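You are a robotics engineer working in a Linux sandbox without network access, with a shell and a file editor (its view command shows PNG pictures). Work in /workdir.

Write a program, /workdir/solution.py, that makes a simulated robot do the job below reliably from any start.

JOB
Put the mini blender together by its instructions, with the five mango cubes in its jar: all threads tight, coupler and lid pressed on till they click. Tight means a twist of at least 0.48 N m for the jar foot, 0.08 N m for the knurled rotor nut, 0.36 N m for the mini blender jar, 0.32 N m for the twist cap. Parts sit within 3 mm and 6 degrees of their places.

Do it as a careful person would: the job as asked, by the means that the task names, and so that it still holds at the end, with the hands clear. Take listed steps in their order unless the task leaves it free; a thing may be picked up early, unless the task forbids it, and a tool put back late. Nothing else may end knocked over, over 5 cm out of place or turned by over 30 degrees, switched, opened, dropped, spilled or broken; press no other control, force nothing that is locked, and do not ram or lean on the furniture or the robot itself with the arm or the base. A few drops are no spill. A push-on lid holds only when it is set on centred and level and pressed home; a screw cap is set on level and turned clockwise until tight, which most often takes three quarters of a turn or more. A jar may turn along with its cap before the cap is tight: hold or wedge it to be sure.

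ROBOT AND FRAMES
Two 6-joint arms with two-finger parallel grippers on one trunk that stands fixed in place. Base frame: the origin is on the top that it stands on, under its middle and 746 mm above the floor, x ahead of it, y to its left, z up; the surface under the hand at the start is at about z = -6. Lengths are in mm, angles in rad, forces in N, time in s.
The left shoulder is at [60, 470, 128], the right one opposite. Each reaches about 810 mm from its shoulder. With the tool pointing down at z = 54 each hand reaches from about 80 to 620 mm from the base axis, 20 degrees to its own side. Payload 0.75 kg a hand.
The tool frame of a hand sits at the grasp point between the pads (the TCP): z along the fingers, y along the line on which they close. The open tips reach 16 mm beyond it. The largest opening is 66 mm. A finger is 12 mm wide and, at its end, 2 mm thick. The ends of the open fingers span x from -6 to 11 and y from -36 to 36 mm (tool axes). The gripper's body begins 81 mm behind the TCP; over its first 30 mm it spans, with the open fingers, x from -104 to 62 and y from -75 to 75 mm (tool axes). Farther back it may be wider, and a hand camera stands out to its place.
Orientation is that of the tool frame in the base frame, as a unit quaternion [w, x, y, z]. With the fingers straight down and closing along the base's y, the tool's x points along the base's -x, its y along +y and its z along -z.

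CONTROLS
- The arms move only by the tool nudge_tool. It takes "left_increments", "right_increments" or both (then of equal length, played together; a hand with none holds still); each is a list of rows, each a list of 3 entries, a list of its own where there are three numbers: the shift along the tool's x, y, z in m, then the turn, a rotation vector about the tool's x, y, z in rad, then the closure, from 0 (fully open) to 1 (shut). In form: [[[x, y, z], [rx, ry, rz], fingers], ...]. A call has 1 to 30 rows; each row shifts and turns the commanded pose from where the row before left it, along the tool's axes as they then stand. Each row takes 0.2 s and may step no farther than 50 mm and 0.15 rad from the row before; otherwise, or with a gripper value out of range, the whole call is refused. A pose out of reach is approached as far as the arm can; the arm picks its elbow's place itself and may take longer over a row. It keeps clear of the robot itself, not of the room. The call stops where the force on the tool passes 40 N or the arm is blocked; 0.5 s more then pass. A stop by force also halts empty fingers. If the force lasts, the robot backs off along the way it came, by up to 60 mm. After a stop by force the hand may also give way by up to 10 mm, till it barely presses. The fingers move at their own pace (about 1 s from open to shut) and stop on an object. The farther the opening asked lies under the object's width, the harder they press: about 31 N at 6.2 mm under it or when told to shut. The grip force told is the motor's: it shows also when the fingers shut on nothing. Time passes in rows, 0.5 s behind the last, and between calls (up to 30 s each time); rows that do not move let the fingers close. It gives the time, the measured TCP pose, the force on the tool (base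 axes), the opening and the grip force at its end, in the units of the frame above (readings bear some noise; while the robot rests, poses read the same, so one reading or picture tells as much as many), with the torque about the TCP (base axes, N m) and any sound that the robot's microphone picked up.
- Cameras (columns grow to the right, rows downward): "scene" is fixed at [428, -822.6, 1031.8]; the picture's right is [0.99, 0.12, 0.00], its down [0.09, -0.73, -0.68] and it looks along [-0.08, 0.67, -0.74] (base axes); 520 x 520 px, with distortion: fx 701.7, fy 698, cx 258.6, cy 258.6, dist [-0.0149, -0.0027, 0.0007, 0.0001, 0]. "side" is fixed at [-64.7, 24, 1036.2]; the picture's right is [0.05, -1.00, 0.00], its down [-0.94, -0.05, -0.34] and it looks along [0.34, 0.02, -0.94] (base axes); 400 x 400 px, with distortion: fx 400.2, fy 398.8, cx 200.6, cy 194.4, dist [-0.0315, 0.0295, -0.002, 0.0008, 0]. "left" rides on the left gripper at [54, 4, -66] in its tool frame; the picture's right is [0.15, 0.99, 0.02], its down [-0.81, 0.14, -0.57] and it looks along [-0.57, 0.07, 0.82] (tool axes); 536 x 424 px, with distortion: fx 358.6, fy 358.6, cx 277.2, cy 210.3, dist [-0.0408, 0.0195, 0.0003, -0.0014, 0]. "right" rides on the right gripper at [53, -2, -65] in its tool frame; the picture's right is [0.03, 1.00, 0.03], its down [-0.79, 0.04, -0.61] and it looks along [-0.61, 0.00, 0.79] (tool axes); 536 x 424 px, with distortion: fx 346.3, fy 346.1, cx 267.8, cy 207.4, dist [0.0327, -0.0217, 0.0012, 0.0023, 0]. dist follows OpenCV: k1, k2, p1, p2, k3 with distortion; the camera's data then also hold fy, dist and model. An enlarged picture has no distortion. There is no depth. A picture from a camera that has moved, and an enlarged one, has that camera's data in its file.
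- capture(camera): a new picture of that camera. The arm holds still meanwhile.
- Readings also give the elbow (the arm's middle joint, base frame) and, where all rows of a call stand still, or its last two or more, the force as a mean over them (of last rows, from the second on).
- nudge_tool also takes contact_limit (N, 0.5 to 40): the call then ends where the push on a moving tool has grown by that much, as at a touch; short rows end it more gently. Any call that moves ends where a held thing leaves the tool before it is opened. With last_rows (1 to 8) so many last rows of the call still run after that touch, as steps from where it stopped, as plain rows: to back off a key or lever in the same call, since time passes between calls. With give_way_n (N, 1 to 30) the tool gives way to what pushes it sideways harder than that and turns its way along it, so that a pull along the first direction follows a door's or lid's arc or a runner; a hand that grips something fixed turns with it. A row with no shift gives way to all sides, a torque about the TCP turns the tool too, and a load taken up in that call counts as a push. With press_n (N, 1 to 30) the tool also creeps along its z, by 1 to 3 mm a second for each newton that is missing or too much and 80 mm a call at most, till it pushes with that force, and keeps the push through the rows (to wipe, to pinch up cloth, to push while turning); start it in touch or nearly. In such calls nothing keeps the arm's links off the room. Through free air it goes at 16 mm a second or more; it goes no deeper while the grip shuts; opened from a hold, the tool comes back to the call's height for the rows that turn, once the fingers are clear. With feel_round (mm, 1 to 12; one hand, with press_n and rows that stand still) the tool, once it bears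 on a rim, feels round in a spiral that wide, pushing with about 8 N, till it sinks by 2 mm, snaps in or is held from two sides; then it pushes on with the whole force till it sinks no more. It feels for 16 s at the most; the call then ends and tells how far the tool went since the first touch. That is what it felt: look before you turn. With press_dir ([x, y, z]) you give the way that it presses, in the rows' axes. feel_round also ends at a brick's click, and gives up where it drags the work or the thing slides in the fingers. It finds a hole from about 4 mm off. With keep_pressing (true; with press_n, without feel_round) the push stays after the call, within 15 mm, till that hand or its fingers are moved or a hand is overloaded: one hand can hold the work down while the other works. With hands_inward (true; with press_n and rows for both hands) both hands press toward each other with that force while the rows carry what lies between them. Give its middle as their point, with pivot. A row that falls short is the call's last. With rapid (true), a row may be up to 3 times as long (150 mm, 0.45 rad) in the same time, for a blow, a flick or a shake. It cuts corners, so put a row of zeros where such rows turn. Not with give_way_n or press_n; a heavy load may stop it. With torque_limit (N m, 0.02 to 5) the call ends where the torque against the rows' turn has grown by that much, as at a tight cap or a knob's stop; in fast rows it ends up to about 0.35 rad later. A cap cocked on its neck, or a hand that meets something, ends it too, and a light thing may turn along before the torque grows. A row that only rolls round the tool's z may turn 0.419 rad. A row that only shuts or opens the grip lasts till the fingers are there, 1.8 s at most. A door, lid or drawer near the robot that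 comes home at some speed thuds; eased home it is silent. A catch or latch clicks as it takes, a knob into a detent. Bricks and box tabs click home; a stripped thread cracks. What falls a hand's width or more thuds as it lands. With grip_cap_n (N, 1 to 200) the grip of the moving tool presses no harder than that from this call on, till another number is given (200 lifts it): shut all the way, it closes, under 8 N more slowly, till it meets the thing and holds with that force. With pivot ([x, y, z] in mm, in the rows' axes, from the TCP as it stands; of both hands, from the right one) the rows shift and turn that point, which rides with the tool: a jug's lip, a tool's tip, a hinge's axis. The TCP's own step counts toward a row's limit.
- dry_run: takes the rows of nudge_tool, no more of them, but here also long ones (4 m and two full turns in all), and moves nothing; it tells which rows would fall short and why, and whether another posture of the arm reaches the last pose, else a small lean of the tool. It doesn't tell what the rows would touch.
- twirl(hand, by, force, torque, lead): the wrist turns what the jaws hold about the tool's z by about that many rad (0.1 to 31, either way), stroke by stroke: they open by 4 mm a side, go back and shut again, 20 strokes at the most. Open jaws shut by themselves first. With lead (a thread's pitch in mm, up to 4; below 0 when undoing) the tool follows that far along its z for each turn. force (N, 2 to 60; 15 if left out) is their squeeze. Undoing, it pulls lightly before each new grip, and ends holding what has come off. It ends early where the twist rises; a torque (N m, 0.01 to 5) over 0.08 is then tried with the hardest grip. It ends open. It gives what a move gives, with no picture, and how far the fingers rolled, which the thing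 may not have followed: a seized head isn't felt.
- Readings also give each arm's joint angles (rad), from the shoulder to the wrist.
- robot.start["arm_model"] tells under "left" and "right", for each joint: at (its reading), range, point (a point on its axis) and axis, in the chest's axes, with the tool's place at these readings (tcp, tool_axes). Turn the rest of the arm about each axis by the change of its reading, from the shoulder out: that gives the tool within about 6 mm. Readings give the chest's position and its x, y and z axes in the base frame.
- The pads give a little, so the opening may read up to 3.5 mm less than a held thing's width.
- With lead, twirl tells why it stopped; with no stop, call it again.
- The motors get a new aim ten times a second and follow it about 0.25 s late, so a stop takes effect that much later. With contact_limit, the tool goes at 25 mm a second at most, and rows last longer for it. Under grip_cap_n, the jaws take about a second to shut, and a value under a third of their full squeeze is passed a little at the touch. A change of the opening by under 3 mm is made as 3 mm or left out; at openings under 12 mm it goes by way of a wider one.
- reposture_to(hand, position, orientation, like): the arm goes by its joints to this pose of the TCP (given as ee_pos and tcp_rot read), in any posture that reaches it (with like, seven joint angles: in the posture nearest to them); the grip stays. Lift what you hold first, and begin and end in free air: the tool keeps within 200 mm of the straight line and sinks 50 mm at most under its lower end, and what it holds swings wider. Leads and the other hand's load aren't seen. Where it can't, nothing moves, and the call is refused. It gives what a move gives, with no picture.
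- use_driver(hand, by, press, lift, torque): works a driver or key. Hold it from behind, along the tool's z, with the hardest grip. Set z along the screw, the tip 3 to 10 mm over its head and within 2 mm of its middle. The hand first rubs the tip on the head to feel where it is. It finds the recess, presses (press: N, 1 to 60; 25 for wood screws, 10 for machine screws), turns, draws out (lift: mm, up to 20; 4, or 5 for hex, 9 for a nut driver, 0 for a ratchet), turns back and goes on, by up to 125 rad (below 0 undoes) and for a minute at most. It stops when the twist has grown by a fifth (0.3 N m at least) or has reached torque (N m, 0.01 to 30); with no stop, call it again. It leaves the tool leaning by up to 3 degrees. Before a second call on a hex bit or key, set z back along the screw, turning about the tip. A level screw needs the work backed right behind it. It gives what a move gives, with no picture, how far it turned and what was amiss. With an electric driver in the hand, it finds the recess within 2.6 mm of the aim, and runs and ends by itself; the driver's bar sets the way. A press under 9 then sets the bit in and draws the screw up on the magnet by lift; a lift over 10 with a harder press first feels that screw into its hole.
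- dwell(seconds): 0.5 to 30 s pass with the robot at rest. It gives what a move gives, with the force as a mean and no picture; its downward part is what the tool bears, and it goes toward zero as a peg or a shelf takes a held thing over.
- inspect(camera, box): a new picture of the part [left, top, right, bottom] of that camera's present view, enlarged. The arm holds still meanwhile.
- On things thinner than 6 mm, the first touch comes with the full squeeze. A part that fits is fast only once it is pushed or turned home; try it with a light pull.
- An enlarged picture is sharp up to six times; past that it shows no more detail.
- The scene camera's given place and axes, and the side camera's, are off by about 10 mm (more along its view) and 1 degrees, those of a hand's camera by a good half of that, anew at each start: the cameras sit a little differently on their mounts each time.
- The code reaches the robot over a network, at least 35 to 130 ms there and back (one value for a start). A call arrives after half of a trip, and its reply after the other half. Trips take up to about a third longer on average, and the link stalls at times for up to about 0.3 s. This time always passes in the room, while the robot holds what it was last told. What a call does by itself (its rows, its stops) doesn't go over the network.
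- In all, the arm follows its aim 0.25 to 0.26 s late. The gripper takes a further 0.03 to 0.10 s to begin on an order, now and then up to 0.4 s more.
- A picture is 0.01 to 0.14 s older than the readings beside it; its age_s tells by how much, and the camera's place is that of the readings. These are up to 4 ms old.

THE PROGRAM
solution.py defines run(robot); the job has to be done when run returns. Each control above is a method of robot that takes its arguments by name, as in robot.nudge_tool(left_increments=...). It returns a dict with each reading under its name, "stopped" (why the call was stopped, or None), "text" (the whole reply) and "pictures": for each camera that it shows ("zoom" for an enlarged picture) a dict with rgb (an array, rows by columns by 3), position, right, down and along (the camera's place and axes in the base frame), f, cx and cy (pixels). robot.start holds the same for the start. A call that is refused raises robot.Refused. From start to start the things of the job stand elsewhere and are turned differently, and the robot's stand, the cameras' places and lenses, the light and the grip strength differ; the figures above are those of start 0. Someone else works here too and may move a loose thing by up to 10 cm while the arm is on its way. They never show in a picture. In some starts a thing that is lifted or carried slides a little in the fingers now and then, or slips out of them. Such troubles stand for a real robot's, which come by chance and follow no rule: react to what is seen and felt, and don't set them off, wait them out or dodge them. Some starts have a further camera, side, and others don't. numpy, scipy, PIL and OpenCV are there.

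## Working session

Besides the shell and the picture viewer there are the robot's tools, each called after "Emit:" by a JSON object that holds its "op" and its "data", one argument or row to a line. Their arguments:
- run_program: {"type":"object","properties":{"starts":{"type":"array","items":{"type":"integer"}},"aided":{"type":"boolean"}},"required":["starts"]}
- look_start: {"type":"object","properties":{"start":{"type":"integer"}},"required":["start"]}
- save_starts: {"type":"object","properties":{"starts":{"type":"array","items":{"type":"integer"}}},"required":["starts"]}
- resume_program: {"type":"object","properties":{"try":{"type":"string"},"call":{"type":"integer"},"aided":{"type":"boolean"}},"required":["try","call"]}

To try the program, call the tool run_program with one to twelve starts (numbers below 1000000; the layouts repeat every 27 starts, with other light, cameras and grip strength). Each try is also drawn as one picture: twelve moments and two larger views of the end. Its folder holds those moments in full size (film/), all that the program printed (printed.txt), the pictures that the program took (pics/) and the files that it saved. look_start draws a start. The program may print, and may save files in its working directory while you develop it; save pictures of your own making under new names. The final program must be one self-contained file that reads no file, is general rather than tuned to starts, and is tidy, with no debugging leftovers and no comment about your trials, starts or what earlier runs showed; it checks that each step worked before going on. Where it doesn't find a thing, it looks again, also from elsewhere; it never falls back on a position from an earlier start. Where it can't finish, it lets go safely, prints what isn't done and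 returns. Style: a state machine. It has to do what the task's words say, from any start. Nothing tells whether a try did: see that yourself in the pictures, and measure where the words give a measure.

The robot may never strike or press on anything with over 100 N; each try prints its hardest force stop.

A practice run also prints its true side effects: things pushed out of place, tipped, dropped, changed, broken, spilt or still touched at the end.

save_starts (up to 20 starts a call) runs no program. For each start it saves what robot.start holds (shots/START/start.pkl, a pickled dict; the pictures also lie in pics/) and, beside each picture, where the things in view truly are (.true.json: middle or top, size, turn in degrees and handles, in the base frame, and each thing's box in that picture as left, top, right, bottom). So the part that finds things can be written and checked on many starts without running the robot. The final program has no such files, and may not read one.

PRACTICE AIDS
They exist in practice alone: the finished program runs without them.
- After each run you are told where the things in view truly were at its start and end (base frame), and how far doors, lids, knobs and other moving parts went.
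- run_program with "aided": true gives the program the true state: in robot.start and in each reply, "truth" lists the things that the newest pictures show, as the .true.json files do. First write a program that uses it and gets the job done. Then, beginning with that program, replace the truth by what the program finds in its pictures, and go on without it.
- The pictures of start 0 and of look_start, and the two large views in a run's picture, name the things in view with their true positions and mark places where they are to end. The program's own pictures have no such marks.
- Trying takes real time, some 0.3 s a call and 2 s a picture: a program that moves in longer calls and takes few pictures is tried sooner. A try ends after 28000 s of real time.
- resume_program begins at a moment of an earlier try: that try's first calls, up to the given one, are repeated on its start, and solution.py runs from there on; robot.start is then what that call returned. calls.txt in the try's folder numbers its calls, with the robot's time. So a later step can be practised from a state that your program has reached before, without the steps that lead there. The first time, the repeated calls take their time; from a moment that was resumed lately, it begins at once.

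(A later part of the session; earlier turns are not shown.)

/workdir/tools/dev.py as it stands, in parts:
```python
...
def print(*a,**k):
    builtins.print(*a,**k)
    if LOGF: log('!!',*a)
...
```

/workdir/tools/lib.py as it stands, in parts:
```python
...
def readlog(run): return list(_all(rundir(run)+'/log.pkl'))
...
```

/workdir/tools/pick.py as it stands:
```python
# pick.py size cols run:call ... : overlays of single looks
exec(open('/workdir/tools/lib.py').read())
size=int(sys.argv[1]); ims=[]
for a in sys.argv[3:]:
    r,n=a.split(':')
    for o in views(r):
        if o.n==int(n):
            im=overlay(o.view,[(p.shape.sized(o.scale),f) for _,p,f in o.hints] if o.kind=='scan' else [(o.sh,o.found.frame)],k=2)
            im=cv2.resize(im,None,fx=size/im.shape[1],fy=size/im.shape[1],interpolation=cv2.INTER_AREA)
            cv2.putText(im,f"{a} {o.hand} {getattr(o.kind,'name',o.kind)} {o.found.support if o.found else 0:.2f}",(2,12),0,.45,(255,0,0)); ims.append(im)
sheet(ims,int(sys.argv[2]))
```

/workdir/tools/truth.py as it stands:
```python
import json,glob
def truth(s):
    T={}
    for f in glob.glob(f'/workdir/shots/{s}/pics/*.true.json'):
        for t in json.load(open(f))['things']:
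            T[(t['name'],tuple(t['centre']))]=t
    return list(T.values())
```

```bash
cd /workdir && cat src/p50_room.py src/p70_plans.py
```

```text
# ---------------------------------------------------------------- the room and the ways through it

TRUNK = Block(drum(70, 0, 1100, 12) - 20 * X_AXIS)
TURRET = Block(drum(65, 0, 200, 12))
SIDES = [Block(cuboid((-500, side * 585, 0), (1000, side * 900, 900))) for side in (1, -1)]
TRAYS = Block(cuboid((-500, -900, -100), (1000, 900, 14)))
UNSEEN = Block(cuboid((-500, -900, -100), (1000, 900, 135)))
LEAFLET = Block([(x, y, z) for x, z in ((180, 90), (310, 270), (600, 270), (600, 90)) for y in (-330, 200)])
WORKSPACE = Block(np.vstack([drum(60, 0, 1, 12), drum(140, 70, 360, 12)]))      # of a hand that works on a seat


class Obstacles:
    """Convex bodies at their poses."""

    def __init__(self, bodies):
        faces = [block.faces @ inverse(frame) for block, frame in bodies]
        self.faces = np.vstack(faces)
        self.firsts = np.cumsum([0] + [len(some) for some in faces[:-1]])

    def gap(self, frame, points):
        """About how far some points, given in a frame, keep from all of them."""
        faces = self.faces @ frame
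        return np.maximum.reduceat(faces[:, :3] @ points.T + faces[:, 3:], self.firsts).min()


class Thing:
    """A part and the pose in which it was last seen."""

    def __init__(self, part, frame, score=1.0):
        self.part, self.frame = part, frame
        self.score = score                  # above 0 where it surely is that part

    @property
    def place(self):
        return self.frame[:3, 3]


class Room:
    """The arms, the things around them, and moves that keep clear of these."""

    def __init__(self, link):
        self.arms = [Arm(link, name) for name in HANDS]
        self.other = dict(zip(self.arms, self.arms[::-1]))
        self.cameras = {arm: Camera(arm, self.other[arm]) for arm in self.arms}
        self.survey = Survey(self.arms)
        self.fixtures = [(block, np.eye(4)) for block in SIDES + [TRUNK]]
        self.fixtures += [(TURRET, shift(*arm.shoulder[:2])) for arm in self.arms]
        self.floor = UNSEEN, np.eye(4)
        self.table = 0.0
        self.base = None
        self.built = []                     # the parts that are together, from the base up
        self.loose = []
        self.set_in = None                  # a thing that is on its seat, but not yet done

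    @property
    def scale(self):
        return self.survey.scale

    def nearer_arm(self, point):
        return min(self.arms, key=lambda arm: apart(arm.shoulder, point))

    def seat(self, part):
        return raised(self.base.frame, part.seat * self.scale)

    def stack_shape(self, seated):
        """The round edges of what is built, from its topmost carrier up, about the seat of a part."""
        def lifted(shapes, kind):
            return [(r0, z0 + rise, r1, z1 + rise, *rest)
                    for shape, rise in shapes for r0, z0, r1, z1, *rest in getattr(shape, kind)]

        shapes = [(part.built_in, part.seat - seated.seat) for part in self.built]
        shown = shapes[max(k for k, part in enumerate(self.built) if part.carries):]
        if self.set_in:
            shapes.append((self.set_in.part.shape, self.set_in.part.seat - seated.seat))
        rings = [(r, z + rise, look) for shape, rise in shown for r, z, look in shape.rings]
        return Shape(lifted(shapes, "walls"), rings, lifted(shown, "flanks"), enough=0.42, scale=self.scale)

    def bodies(self, but=None):
        """What stands on the table, but for one thing; the base stands for all that is built."""
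        stack = [(part.swept, self.seat(part)) for part in self.built if but is not self.base]
        return self.fixtures + stack + [(thing.part.body, thing.frame) for thing in self.loose if thing is not but]

    def obstacles(self, arm, more=()):
        unfinished = [(self.set_in.part.swept, self.set_in.frame)] if self.set_in else []
        return Obstacles([*self.bodies(), *unfinished, self.floor, *self.other[arm].bodies(), *more])

    def travel(self, arm, goal):
        """Take the tool to a pose by the lowest way that keeps clear of everything."""
        obstacles, skin, start = self.obstacles(arm), arm.skin, arm.true_pose(arm.aim)
        ways = []
        for detour, level in product(([], [self.parked(arm)]), range(0, 440, 40)):
            path = arm.route([raised(via, max(level - via[2, 3], 0)) for via in (start, *detour, goal)] + [goal])
            tools = np.array([arm.true_pose(joints) for joints in [arm.aim] + path])
            gaps = np.array([obstacles.gap(tool, skin) for tool in tools])
            wanted = [gaps[end] - 4 + 0.3 * np.linalg.norm((tools - tools[end])[:, :3, 3], axis=1) for end in (0, -1)]
            ways.append(((gaps - np.minimum(np.minimum(*wanted), 30)).min(), gaps, path))
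            if ways[-1][0] > 0:
                break
        _, gaps, path = max(ways, key=lambda way: way[0])
        #D log('travel', arm.name, apply(goal, TIP), 'level', level, 'spare', round(_), 'gap', round(gaps.min()), len(path))
        if gaps.min() < min(gaps[0], max(gaps[-1], 0), 10) - 10:
            raise Trouble("there is no clear way")
        arm.go(path)
        arm.anchor()

    @staticmethod
    def parked(arm, roll=0.0):
        side = np.sign(arm.shoulder[1])
        return tool_at(arm.shoulder + [250, -70 * side, 170], tool_axes(roll - 0.3 * side))

    def park(self, arm, roll=0.0):
        self.travel(arm, self.parked(arm, roll))

    def face(self, arm, point, distance, lean=0.0, roll=0.0, avoid=()):
        """Bring an arm's camera to look at a point, from as near to the stance asked as it can."""
        arm.jaws = OPENING
        camera, obstacles, skin = self.cameras[arm], self.obstacles(arm, avoid), arm.skin
        changes = product(np.arange(-1, 1.01, 0.1), np.arange(-1.2, 1.21, 0.4), np.arange(-1.2, 1.21, 0.3),
                          (0, 0.15, -0.15, 0.3, 0.6))
        for leaning, rolling, around, farther in sorted(changes, key=lambda c: np.abs(c) @ [1, 0.4, 0.6, 1.3]):
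            azimuth = bearing(point - arm.shoulder) + around
            axes = rot(-(lean + leaning) * heading(azimuth + np.pi / 2)) @ tool_axes(azimuth + roll + rolling)
            sight = apply(camera.mount, distance * (1 + farther) * unit(np.array([0, -0.2, 1])))
            tool = pose(axes, point - axes @ sight)
            if arm.leeway(tool) > 0 and obstacles.gap(tool, skin) > 25:
                #D log('face', arm.name, point, distance, np.array([lean, roll]), np.array([leaning, rolling, around, farther]))
                self.travel(arm, tool)
                return camera
        raise Trouble("there is no place to look from")


# ---------------------------------------------------------------- choosing grips

LEANS = sorted(np.arange(-10, 11) / 10, key=lambda lean: abs(lean - 0.01))
NOTCH = np.pi / 36                          # the step by which turns are planned


class Hold:
    """One arm's grip on a part, at a lean and a turn about the part."""

    def __init__(self, arm, part, grip, lean, scale):
        self.arm, self.part, self.grip, self.lean = arm, part, grip, lean
        self.tool, self.opening = grip.hold(lean, scale)                # the tool's pose on the part
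        self.loose, self.turns = grip.loosened(self.opening), grip in part.turning
        self.way = ((part.height - grip.tip) * scale + 20) / np.cos(lean)      # back along the fingers, to be clear

    def about(self, angle):
        hold = copy(self)
        hold.tool = spin(angle) @ self.tool
        return hold

    def is_shut_on_part(self):
        if self.grip.inside:
            return self.opening - 9 < self.arm.opening < min(self.opening + 9, OPENING - 0.7)
        return max(self.opening - 4.5, self.opening / 3) < self.arm.opening < self.opening + 3


class Planner:
    """Chooses holds that the arms reach and that have room."""

    def __init__(self, room):
        self.room = room
        self.body = np.vstack([block.skin for block in HAND_BODY])

    def holds(self, part, grips, arms):
        """The ways to hold a part, the most upright first."""
        holds = [Hold(arm, part, grip, lean, self.room.scale) for lean in LEANS for grip in grips for arm in arms
                 if grip.leans[0] <= lean <= grip.leans[1]]
        return [hold for hold in holds if hold.loose > 12]

    def leeways(self, hold, frame, rise=0.0):
        """The arm's leeway for each notch of a hold's turn about a part on the blender; 0 where it is not possible."""
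        obstacles, leeways = Obstacles(self.room.bodies()), np.zeros(72)
        for k in range(72):
            tool = frame @ spin(k * NOTCH) @ hold.tool
            tools = tool, raised(tool, rise), backed(tool, hold.way)
            leeway = min(map(hold.arm.leeway, tools))
            if leeway > 0 and all(obstacles.gap(tool, self.body) > 8 for tool in tools):
                leeways[k] = leeway
        return leeways

    @staticmethod
    def strokes(leeways):
        """For each notch, how many notches on clockwise are possible."""
        return np.array([np.argmin(np.roll(leeways > 0, -k - 1)[::-1]) for k in range(72)])

    def stroke(self, arm, centre, most, step=NOTCH):
        """The tool's poses on a clockwise turn from where it is, as far as it can go."""
        start, tools = arm.true_pose(arm.aim), []
        things, other_hand, skin = Obstacles(self.room.bodies()), Obstacles(self.room.other[arm].bodies()), arm.skin
        for angle in np.arange(step, most, step):
            tool = turned(start, centre, angle)
            if arm.leeway(tool) < -0.03 or things.gap(tool, self.body) < 5 or other_hand.gap(tool, skin) < -3:
                break
            tools.append(tool)
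        return tools

    @staticmethod
    def merit(hold, notches, turn, leeway=1.0):
        """Room to turn and reach to spare count for a hold; leaning counts against it."""
        return (min(notches * NOTCH, turn * hold.turns + 0.4) + 1.5 * min(leeway - 0.42, 0)
                - 1.5 * abs(hold.lean) - hold.grip.drawback)

    def for_picking(self, thing):
        """The best hold for taking a loose thing up and bringing it to its seat."""
        room, part, best = self.room, thing.part, (-np.inf, None)
        around, below = Obstacles(room.bodies(but=thing)), Obstacles(room.bodies() + [room.floor])
        for hold in self.holds(part, part.grips, room.arms):
            blind = 1 - room.cameras[hold.arm].covers(drum(0.7 * part.girth, 0, 0), hold.tool)
            drawback = 2 * blind + 2 * (hold.arm is not room.nearer_arm(thing.place))
            if self.merit(hold, 72, part.turn) - drawback < best[0] or apart(hold.arm.shoulder, thing.place) > 720:
                continue
            leeways = np.ones(1) if part is CUBE else self.leeways(hold, room.seat(part), part.entry + 4)
            notches = 72 if part is CUBE else self.strokes(leeways).max()
            for option in [hold.about(np.radians(yaw)) for yaw in hold.grip.yaws if notches]:
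                tool = thing.frame @ option.tool
                tools = tool, backed(tool, hold.way), raised(tool, 30)
                leeway = min(map(hold.arm.leeway, tools))
                if leeway > 0:
                    skin = np.vstack([finger.skin for finger in fingers(hold.loose)])
                    gap = min(min(around.gap(tool, skin), below.gap(tool, self.body) - 8) for tool in tools)
                    merit = self.merit(hold, notches, part.turn, leeways.max()) - drawback
                    merit += 0.5 * min(leeway - 0.5, 0) + 0.15 * min(gap - 9, 0)
                    best = max(best, (merit, option), key=lambda item: item[0]) if gap > -3 else best
        if not best[1]:
            raise Trouble("no hand gets at it")
        #D log('plan', part.name, best[1].arm.name, 'lean', best[1].lean, 'merit', round(best[0], 2))
        return best[1]

    def for_placing(self, hold):
        """The turn with which a held part is best set on its seat, if the arm reaches that at all.

        It leaves room to screw, and the part in the other hand's view."""
        part, seat = hold.part, self.room.seat(hold.part)
        leeways = self.leeways(hold, seat, part.entry + 4)
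        notches, sight = self.strokes(leeways), unit((self.room.other[hold.arm].frame - seat)[:2, 3])

        def merit(k):
            hiding = abs((seat @ spin(k * NOTCH) @ hold.tool)[:2, 1] @ sight)
            return self.merit(hold, notches[k] if hold.turns else 72, part.turn, leeways[k]) - 18 / part.girth * hiding

        return spin(max(np.flatnonzero(leeways), key=merit) * NOTCH) if leeways.any() else None

    def for_turning(self, part, frame, turn):
        """The best hold for turning a part on the blender by an angle."""
        itself, options = Obstacles([(part.body, np.eye(4))]), []
        for hold in self.holds(part, part.turning, self.room.arms):
            notches = self.strokes(self.leeways(hold, frame))
            options += [(self.merit(hold, notches[yaw // 5], turn), hold, yaw) for yaw in hold.grip.yaws
                        if notches[yaw // 5] > 2 and itself.gap(spin(np.radians(yaw)) @ hold.tool, self.body) > 3]
        for _, hold, yaw in sorted(options, key=lambda option: -option[0]):
            hold = hold.about(np.radians(yaw))
            tools = [frame @ spin(-k * NOTCH) @ hold.tool for k in range(-1, 4)]
            if not part.held_under or self.for_steadying(hold, tools, len(tools)):
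                #D log('plan turn', part.name, hold.arm.name, 'lean', hold.lean, 'grip', hold.grip.width, 'merit', _)
                return hold
        raise Trouble("no hand gets at it")

    def for_steadying(self, turner, tools, at_least=1):
        """The other hand's hold on the part under the one being turned, if it has one.

        It is clear of as many of the turning hand's poses as it can be."""
        room, part, options = self.room, turner.part.held_under, [(-np.inf, None)]
        seat = room.seat(part)
        turning = [Obstacles([(block, tool) for block in HAND_BODY + fingers(turner.loose)]) for tool in tools]
        for lean in (-0.9, -1.1, -1.3):
            hold = Hold(room.other[turner.arm], part, part.grips[0], lean, room.scale)
            skin = np.vstack([self.body] + [finger.skin for finger in fingers(hold.opening)])
            for k in np.flatnonzero(self.leeways(hold, seat)):
                option = hold.about(k * NOTCH)
                gaps = np.minimum.accumulate([hand.gap(seat @ option.tool, skin) for hand in turning])
                if np.sum(gaps > 0) >= at_least:
                    options.append((np.clip(gaps, -1, 8).sum() + hold.arm.leeway(seat @ option.tool) + lean, option))
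        return max(options, key=lambda option: option[0])[1]

    def for_filling(self, arm, opening):
        """The hold that reaches farthest into the jar with the fingers opened so far."""
        seat = self.room.seat(JAR)
        options = [hold.about(bearing(seat[:3, 3] - arm.shoulder)) for hold in self.holds(JAR, MOUTH, [arm])
                   if hold.opening > opening + 8]
        for hold in sorted(options, key=lambda hold: hold.grip.tip):
            if min(arm.leeway(backed(seat @ hold.tool, way)) for way in (0, hold.way + 15)) > 0:
                return hold
        raise Trouble("the jar is out of reach")
```

```bash
cd /workdir && grep -n "sealing\|ring" runs/059_start100/printed.txt | cut -c1-200 | head -40; cat tools/s.sh
```

```text
1:sealing ring, place: stopped in row 6 (left hand): the held thing left the tool; the commanded pose is now the measured one
2:sealing ring, find: it is not to be found
3:sealing ring, find: it is not to be found
4:sealing ring, find: it is not to be found
5:sealing ring, find: it is not to be found
6:sealing ring, find: it is not to be found
7:sealing ring, find: it is not to be found
8:sealing ring, find: it is not to be found
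9:sealing ring, find: it is not to be found
10:sealing ring, find: it is not to be found
11:Not done: sealing ring, jar, mango cube, mango cube, mango cube, mango cube, mango cube, lid, twist cap
#!/bin/bash
# s.sh run from to [width]: all lines incl. travel, squeezed
awk -v a=$2 -v b=$3 '{n=substr($1,2)+0; if(n>=a && n<=b) print}' /workdir/runs/$1/dev.txt | sed -E 's/ +/ /g; s/\[ /[/g; s/ \]/]/g; s/\. / /g; s/\.\]/]/g; s/ real [0-9]+s cpu [0-9]+s//; s/\.0,/,/; s/\.0\]/]/; s/ \(the readings are.*//; s/(tight|loose) \[.*((\([^()]*\), ){5}\([^()]*\)\])/\1 ... \2/' | grep -v '>> nudge_tool stopped' | cut -c1-${4:-220}
```

```bash
cd /workdir && grep -n "==\|STATE" runs/059_start100/dev.txt | cut -c1-110 | head -70
```

```text
1:[0] == coupler:calibrate sim 0s real 0s cpu 0s
40:[39] == coupler:take_stock sim 109s real 125s cpu 20s
84:[76] == coupler:find sim 199s real 358s cpu 56s
90:[80] == coupler:pick sim 213s real 372s cpu 58s
98:[92] == coupler:place sim 236s real 397s cpu 61s
105:[141] == coupler:lower sim 291s real 519s cpu 78s
109:[147] == coupler:press sim 298s real 534s cpu 81s
112:[148] == coupler:check sim 303s real 536s cpu 81s
114:[155] == coupler:go_on sim 308s real 558s cpu 84s
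115:[155] == jar foot:find sim 308s real 558s cpu 84s
121:[160] == jar foot:pick sim 327s real 575s cpu 86s
129:[177] == jar foot:place sim 356s real 601s cpu 89s
135:[190] == jar foot:lower sim 377s real 652s cpu 97s
141:[197] == jar foot:regrip sim 385s real 669s cpu 100s
147:[216] == jar foot:screw sim 423s real 705s cpu 106s
150:[218] == jar foot:tighten sim 436s real 719s cpu 106s
152:[236] == jar foot:check sim 452s real 735s cpu 106s
155:[243] == jar foot:go_on sim 458s real 747s cpu 109s
156:[243] == rotor:find sim 458s real 747s cpu 109s
162:[247] == rotor:pick sim 474s real 758s cpu 111s
170:[257] == rotor:place sim 493s real 774s cpu 113s
175:[284] == rotor:lower sim 524s real 849s cpu 125s
183:[294] == rotor:check sim 537s real 877s cpu 129s
185:[301] == rotor:go_on sim 546s real 900s cpu 132s
186:[301] == rotor nut:find sim 546s real 900s cpu 132s
192:[306] == rotor nut:pick sim 566s real 916s cpu 134s
200:[320] == rotor nut:place sim 590s real 947s cpu 139s
204:[335] == rotor nut:lower sim 609s real 995s cpu 148s
208:[341] == rotor nut:screw sim 616s real 1015s cpu 152s
210:[344] == rotor nut:regrip sim 637s real 1042s cpu 152s
216:[360] == rotor nut:screw sim 669s real 1074s cpu 159s
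218:[363] == rotor nut:regrip sim 683s real 1094s cpu 159s
224:[380] == rotor nut:screw sim 715s real 1124s cpu 165s
226:[383] == rotor nut:regrip sim 732s real 1152s cpu 165s
232:[399] == rotor nut:screw sim 763s real 1187s cpu 172s
234:[402] == rotor nut:regrip sim 777s real 1207s cpu 172s
240:[419] == rotor nut:screw sim 810s real 1240s cpu 179s
242:[422] == rotor nut:regrip sim 828s real 1267s cpu 179s
248:[438] == rotor nut:screw sim 860s real 1298s cpu 186s
250:[441] == rotor nut:regrip sim 875s real 1323s cpu 186s
256:[458] == rotor nut:screw sim 908s real 1364s cpu 193s
258:[461] == rotor nut:regrip sim 923s real 1386s cpu 193s
264:[479] == rotor nut:screw sim 957s real 1422s cpu 200s
266:[482] == rotor nut:regrip sim 974s real 1447s cpu 200s
272:[499] == rotor nut:screw sim 1007s real 1483s cpu 207s
274:[503] == rotor nut:regrip sim 1023s real 1505s cpu 207s
280:[517] == rotor nut:screw sim 1052s real 1545s cpu 214s
282:[519] == rotor nut:tighten sim 1060s real 1557s cpu 214s
284:[584] == rotor nut:regrip sim 1115s real 1639s cpu 214s
290:[600] == rotor nut:screw sim 1148s real 1687s cpu 221s
292:[602] == rotor nut:tighten sim 1153s real 1695s cpu 221s
294:[628] == rotor nut:check sim 1175s real 1729s cpu 222s
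296:[635] == rotor nut:go_on sim 1180s real 1742s cpu 225s
297:[635] == sealing ring:find sim 1180s real 1742s cpu 225s
303:[640] == sealing ring:pick sim 1200s real 1755s cpu 227s
311:[652] == sealing ring:place sim 1221s real 1775s cpu 229s
315:[654] == sealing ring:recover sim 1231s real 1788s cpu 230s
316:[659] == sealing ring:find sim 1240s real 1793s cpu 230s
398:[731] == sealing ring:recover sim 1414s real 1957s cpu 253s
399:[731] == sealing ring:find sim 1414s real 1957s cpu 253s
481:[803] == sealing ring:recover sim 1594s real 2122s cpu 277s
482:[803] == sealing ring:find sim 1594s real 2122s cpu 277s
564:[874] == sealing ring:recover sim 1774s real 2281s cpu 302s
565:[874] == sealing ring:find sim 1774s real 2281s cpu 302s
643:[945] == sealing ring:recover sim 1956s real 2442s cpu 325s
644:[945] == sealing ring:find sim 1956s real 2442s cpu 325s
728:[1017] == sealing ring:recover sim 2132s real 2603s cpu 347s
729:[1017] == sealing ring:find sim 2132s real 2603s cpu 347s
809:[1087] == sealing ring:recover sim 2308s real 2732s cpu 367s
810:[1087] == sealing ring:find sim 2308s real 2732s cpu 367s
```

```bash
cd /workdir && tools/s.sh 059_start100 630 680 200 | head -60; cat tools/dev.py | head -80
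```

```text
[635] measure rotor nut rel [-0.2 -0 0.1] tilt [0.4 -0.3] | moved [-0.3 0 2.4] own [-0.2 -0.2 0.5](0.87) [0 -0 -0.1](0.96) other [-1.4 -0.2 1.3](0.92) [-0.5 1.2 -0.2](0.89) TRUE [0 0 0.7] yaw -157 til
[635] == rotor nut:go_on sim 1180s
[635] == sealing ring:find sim 1180s
[635] face left [454.06 379.03 30.64] 224.0 [0.05 -1] [-0 0 0 0]
[635] travel left [422.57 418.83 146.84] level 200 spare 4 gap 17 34
[638] face left [454.45 376.96 30.96] 224.0 [0.05 1] [-0 0 0 0]
[638] travel left [424.28 338.97 148.11] level 0 spare 75 gap 105 25
[640] located sealing ring at [454.3 377.4 28.5] off [-5.7 1.4 1.5]
[640] == sealing ring:pick sim 1200s
[640] plan sealing ring left lean 0.0 merit 0.3
[640] face right [387.32 47.31 118.71] 320 [0.5 0] [-0 0 0 0.15]
[640] travel right [245.98 -122.45 271.85] level 0 spare 110 gap 140 1
[642] seat at [386.9 48.7 1.7] off [-6.1 2.7 2] 0.89
[642] travel left [485.71 369 52.41] level 0 spare 4 gap 20 30
[645] take sealing ring at [454.7 377.3 27.8] off [-5.3 1.3 0.8] 0.82
[651] gripped 5.8 6.0 [0.2 -0.3 0.7] [2.1 -0.9 2.8]
[652] == sealing ring:place sim 1221s
[652] travel left [361.78 69.32 140.15] level 200 spare 4 gap 1 45
[654] !! sealing ring, place: stopped in row 6 (left hand): the held thing left the tool; the commanded pose is now the measured one
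[654] == sealing ring:recover sim 1231s
[659] == sealing ring:find sim 1240s
[659] face left [427.89 132.05 32.02] 330 [0 0] [-0 0 0 0]
[659] travel left [353.14 175.88 248.05] level 0 spare 75 gap 105 8
[662] unseen left sealing ring 0.51
[662] hint sealing ring 0.6 0.0 at [447.8 171.5 23.7] off [-13.2 5.5 21.7]
[663] unseen left sealing ring 0.42
[663] hint sealing ring 0.58 0.0 at [457.7 166.6 2.3] off [-3.3 0.6 0.3]
[663] face left [427.89 132.05 32.02] 330 [0.22 1.5] [-0 0 0 0]
[663] travel left [343.16 93.4 245.34] level 0 spare 64 gap 94 19
[666] unseen left sealing ring 0.44
[666] hint sealing ring 0.66 0.0 at [453.2 165.6 13.6] off [-7.8 -0.4 11.6]
[667] unseen left sealing ring 0.4
[667] hint sealing ring 0.63 0.0 at [450.9 164 19.1] off [-10.1 -2 17.1]
[667] face left [427.89 132.05 32.02] 330 [0.39 -2.6] [-0 0 0 0]
[667] travel left [450.56 191.8 255.84] level 0 spare 67 gap 97 50
[671] unseen left sealing ring 0.55
[671] hint sealing ring 0.65 0.0 at [454.3 166.9 -0.9] off [-6.7 0.9 -2.9]
[672] unseen left sealing ring 0.42
[672] hint sealing ring 0.52 0.0 at [455.7 173.5 26] off [-5.3 7.5 24]
[672] face right [330 -270 32.02] 330 [0 0] [-0.1 0 0 0]
[672] travel right [249.78 -297.28 246.72] level 0 spare 94 gap 124 7
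[674] face left [330 270 32.02] 330 [0 0] [-0 0 0 0]
[674] travel left [251.06 305.73 248.05] level 0 spare 88 gap 118 32
[678] unseen left sealing ring 0.43
[678] hint sealing ring 0.58 0.0 at [439.3 180.5 27.9] off [-21.7 14.5 25.9]
[679] unseen left sealing ring 0.35
[679] hint sealing ring 0.52 0.0 at [455 168.1 6.9] off [-6 2.1 4.9]
[680] unseen left sealing ring 0.37
[680] hint sealing ring 0.5 0.0 at [450.6 171.5 12.4] off [-10.4 5.5 10.4]
[680] face right [400 -190 32.02] 330 [0.39 -2.6] [-0 0 0 0]
[680] travel right [392.11 -157.16 260.35] level 0 spare 84 gap 114 29


# ---------------------------------------------------------------- DEV HARNESS (not in the final program)
import pickle, sys, os, types, time, builtins, traceback
np.set_printoptions(precision=2,suppress=True,linewidth=240)
TRUE={BASE:'mini blender base',COUPLER:'drive coupler',FOOT:'jar foot',ROTOR:'four-winged rotor',NUT:'knurled rotor nut',RING:'sealing ring',JAR:'mini blender jar',LID:'mini blender lid',CAP:'twist cap',CUBE:'mango cube'}
SKIP=[]; TW=[]; SPY=None; LOGF=None; RESUME=None; STOP=None; FIX=None; T0=time.time()
class Done(Exception): pass
def log(*a):
    if LOGF is None: return builtins.print(*a)
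    builtins.print(f'[{SPY.n}]',*a,file=LOGF,flush=True)
def print(*a,**k):
    builtins.print(*a,**k)
    if LOGF: log('!!',*a)
class Spy:
    def __init__(s,robot,n=0):
        s.r=robot; s.start=robot.start; s.Refused=robot.Refused; s.n=n; s.truth={}; s.cubes=[]; s.note(robot.start); s.f=open('log.pkl','wb'); s.v=open('views.pkl','wb'); s.pics=0; s.t=0
    def note(s,r):
        for t in r.get('truth') or []:
            s.truth[t['name']]=t
            if t['name']=='mango cube': s.cubes=[c for c in s.cubes if np.linalg.norm(np.subtract(c['centre'],t['centre']))>12]+[t]
    def __getattr__(s,name):
        def f(**k):
            r=getattr(s.r,name)(**k); s.n+=1; s.note(r); s.pics+=name in('inspect','capture'); s.t=r.get('time_s',s.t)
            pickle.dump((s.n,name,k,{a:b for a,b in r.items() if a not in('pictures','text')}),s.f); s.f.flush()
            known=('time_s','left_','right_','chest','truth','pictures','text','stopped','left joints','right joints','stops so far','head pan')
            ex={a:b for a,b in r.items() if not a.startswith(known)}
            if r['stopped'] or (ex and name not in('inspect','capture')): log('   >>',name,r['stopped'] or '',ex or '')
            return r
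        return f
def true_frame(t):
    c=np.array(t['centre'],float); c[2]-=t['size'][2]/2; y=np.radians(t['yaw']); c[2]=(c[2]+t['foot_top_z'][0])/2
    if t['name']=='mini blender jar': c-=heading(y)*(t['size'][0]-t['size'][1])/2
    return pose(rot(y*UP),c)
def off(part,frame):
    T=SPY.cubes if part is CUBE else [SPY.truth[TRUE[part]]] if TRUE[part] in SPY.truth else []
    if not T: return f'at {frame[:3,3].round(1)}'
    return f'at {frame[:3,3].round(1)} off {min((frame[:3,3]-true_frame(t)[:3,3] for t in T),key=np.linalg.norm).round(1)}'
def truly(part):
    t,b=SPY.truth.get(TRUE[part]),SPY.truth.get(TRUE[BASE])
    if not t or not b: return ''
    l=SPY.truth.get(TRUE[LID]) if part is CAP else None
    return f"TRUE {((true_frame(t)-true_frame(b))[:3,3]-part.seat*JOB.room.scale*UP).round(1)} yaw {t['yaw']:.0f} tilt {t['tilt']} base yaw {b['yaw']:.0f} tilt {b['tilt']} {b['centre'][:2]}"+(f" lid yaw {l['yaw']:.0f}" if l else '')
def measured(job,expected,own,other,part,seat):
    rel=lambda a,b:f'{(a.place-b.place).round(1)}({a.support:.2f})' if a.support else '--'
    log('  measure',job.part.name,'rel',(part.place-seat.place).round(1),'tilt',np.degrees(part.frame[:2,2]).round(1),'| moved',(part.place-expected.place).round(1),'own',rel(own[0],part),rel(own[1],seat),'other',rel(other[0],part),rel(other[1],seat),truly(job.part))
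def named(o):
    for k,v in globals().items():
        if v is o: return k
class _P(pickle.Pickler):
    def persistent_id(s,o):
        if o is SPY: return 'robot'
        if isinstance(o,(type,types.FunctionType)) and globals().get(o.__name__) is o and o.__module__==_P.__module__: return o.__name__
        if isinstance(o,(Part,Block)): return named(o)
        if isinstance(o,np.ndarray) and o.size>100000: return 'None'
class _U(pickle.Unpickler):
    def persistent_load(s,p): return SPY if p=='robot' else globals().get(p)
def keep(view,**k):
    B=[(b.faces,f) if isinstance(b,Block) else (b,f) for b,f in view.blockers]
    _P(SPY.v).dump(dict(n=SPY.n,pic=SPY.pics-1,frame=view.frame,blockers=B,truth=dict(SPY.truth),cubes=SPY.cubes,state=STATE,part=JOB.to_do and JOB.part,built=list(JOB.room.built),scale=JOB.room.scale,**k)); SPY.v.flush()
def seen(camera,view,shape,guess,found,radius,tilt,any_turn):
    kind=[p for p in TRUE if p.shape.rings is shape.rings and p.shape.lumps is shape.lumps]
    keep(view,kind=kind[0] if kind else None,shape=None if kind else shape,guess=guess,found=found,args=(radius,tilt,any_turn),hand=camera.arm.name)
    if found.support<shape.enough: log('   unseen',camera.arm.name,kind[0].name if kind else 'stack',round(found.support,2))
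def scanned(view,centre,hints): keep(view,kind='scan',centre=centre,hints=hints)
def draw(view,items,name): pass
def enter(job,state):
    global JOB,STATE
    JOB=job; STATE=state.__name__
    os.makedirs('ck',exist_ok=True)
    if not os.path.exists(f'ck/{SPY.n}.pkl'):
        with open(f'ck/{SPY.n}.pkl','wb') as f: _P(f).dump((job,state.__name__))
    tag=f"{job.part.name if job.to_do else ''}:{STATE}"
    log('==',tag,f'sim {SPY.t:.0f}s real {time.time()-T0:.0f}s cpu {time.process_time():.0f}s')
    if STOP and STOP in tag and SPY.n>(RESUME[1] if RESUME else 0): raise Done
def run(robot):
    global SPY,LOGF
    LOGF=open('dev.txt','w'); SPY=Spy(robot,RESUME[1] if RESUME else 0)
    if RESUME:
        job,state=_U(open(f'/workdir/runs/{RESUME[0]}/ck/{RESUME[1]}.pkl','rb')).load()
```

```bash
cd /workdir && python3 tools/pick.py 400 3 059_start100:661 059_start100:662 059_start100:663 059_start100:666 059_start100:671 059_start100:679 && python3 - <<'E'
exec(open('/workdir/tools/lib.py').read())
L=readlog('059_start100')
for n,name,k,r in L:
    if 640<=n<=663:
        t=[t for t in r.get('truth') or [] if t['name']=='sealing ring']
        print(n,name,r.get('left_opening'),r.get('left_grip_force'),[ (x['centre'],x['tilt'],x['foot_top_z']) for x in t], (r['stopped'] or '')[:60])
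E
```

```text
640 inspect None None [([460.0, 376.0, 29.0], 0, [27.0, 31.0])] 
641 nudge_tool 66.0 0.0 [([460.0, 376.0, 29.0], 0, [27.0, 31.0])] 
642 inspect None None [([460.0, 376.0, 29.0], 0, [27.0, 31.0])] 
643 nudge_tool 14.9 0.0 [([460.0, 376.0, 29.0], 0, [27.0, 31.0])] 
644 nudge_tool 14.9 0.1 [([460.0, 376.0, 29.0], 0, [27.0, 31.0])] 
645 inspect None None [([460.0, 376.0, 29.0], 0, [27.0, 31.0])] 
646 nudge_tool 14.9 0.0 [([460.0, 376.0, 29.0], 0, [27.0, 31.0])] 
647 nudge_tool 14.9 0.1 [([460.0, 376.0, 29.0], 0, [27.0, 31.0])] 
648 nudge_tool 14.9 0.0 [([460.0, 376.0, 29.0], 0, [27.0, 31.0])] 
649 nudge_tool 14.9 0.0 [([460.0, 376.0, 29.0], 0, [27.0, 31.0])] 
650 nudge_tool 14.9 0.0 [([460.0, 376.0, 29.0], 0, [27.0, 31.0])] 
651 nudge_tool 5.8 10.4 [([458.0, 377.0, 29.0], 0, [27.0, 31.0])] 
652 nudge_tool 5.8 10.3 [([457.0, 378.0, 57.0], 0, [55.0, 59.0])] 
653 nudge_tool 5.5 9.8 [([440.0, 175.0, 183.0], 1, [181.0, 186.0])] 
654 nudge_tool 0.0 22.9 [([461.0, 166.0, 9.0], 11, [-3.0, 20.0])] stopped in row 6 (left hand): the held thing left the tool; 
655 nudge_tool 0.0 22.8 [([461.0, 166.0, 9.0], 11, [-3.0, 20.0])] 
656 nudge_tool 0.0 22.6 [([461.0, 166.0, 9.0], 11, [-3.0, 20.0])] 
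657 nudge_tool 0.0 23.0 [([461.0, 166.0, 9.0], 11, [-3.0, 20.0])] 
658 nudge_tool 14.9 0.1 [([461.0, 166.0, 9.0], 11, [-3.0, 20.0])] 
659 nudge_tool 14.9 0.0 [([461.0, 166.0, 9.0], 11, [-3.0, 20.0])] 
660 nudge_tool 66.0 0.1 [([461.0, 166.0, 9.0], 11, [-3.0, 20.0])] 
661 capture None None [([461.0, 166.0, 9.0], 11, [-3.0, 20.0])] 
662 inspect None None [([461.0, 166.0, 9.0], 11, [-3.0, 20.0])] 
663 inspect None None [([461.0, 166.0, 9.0], 11, [-3.0, 20.0])] 
```

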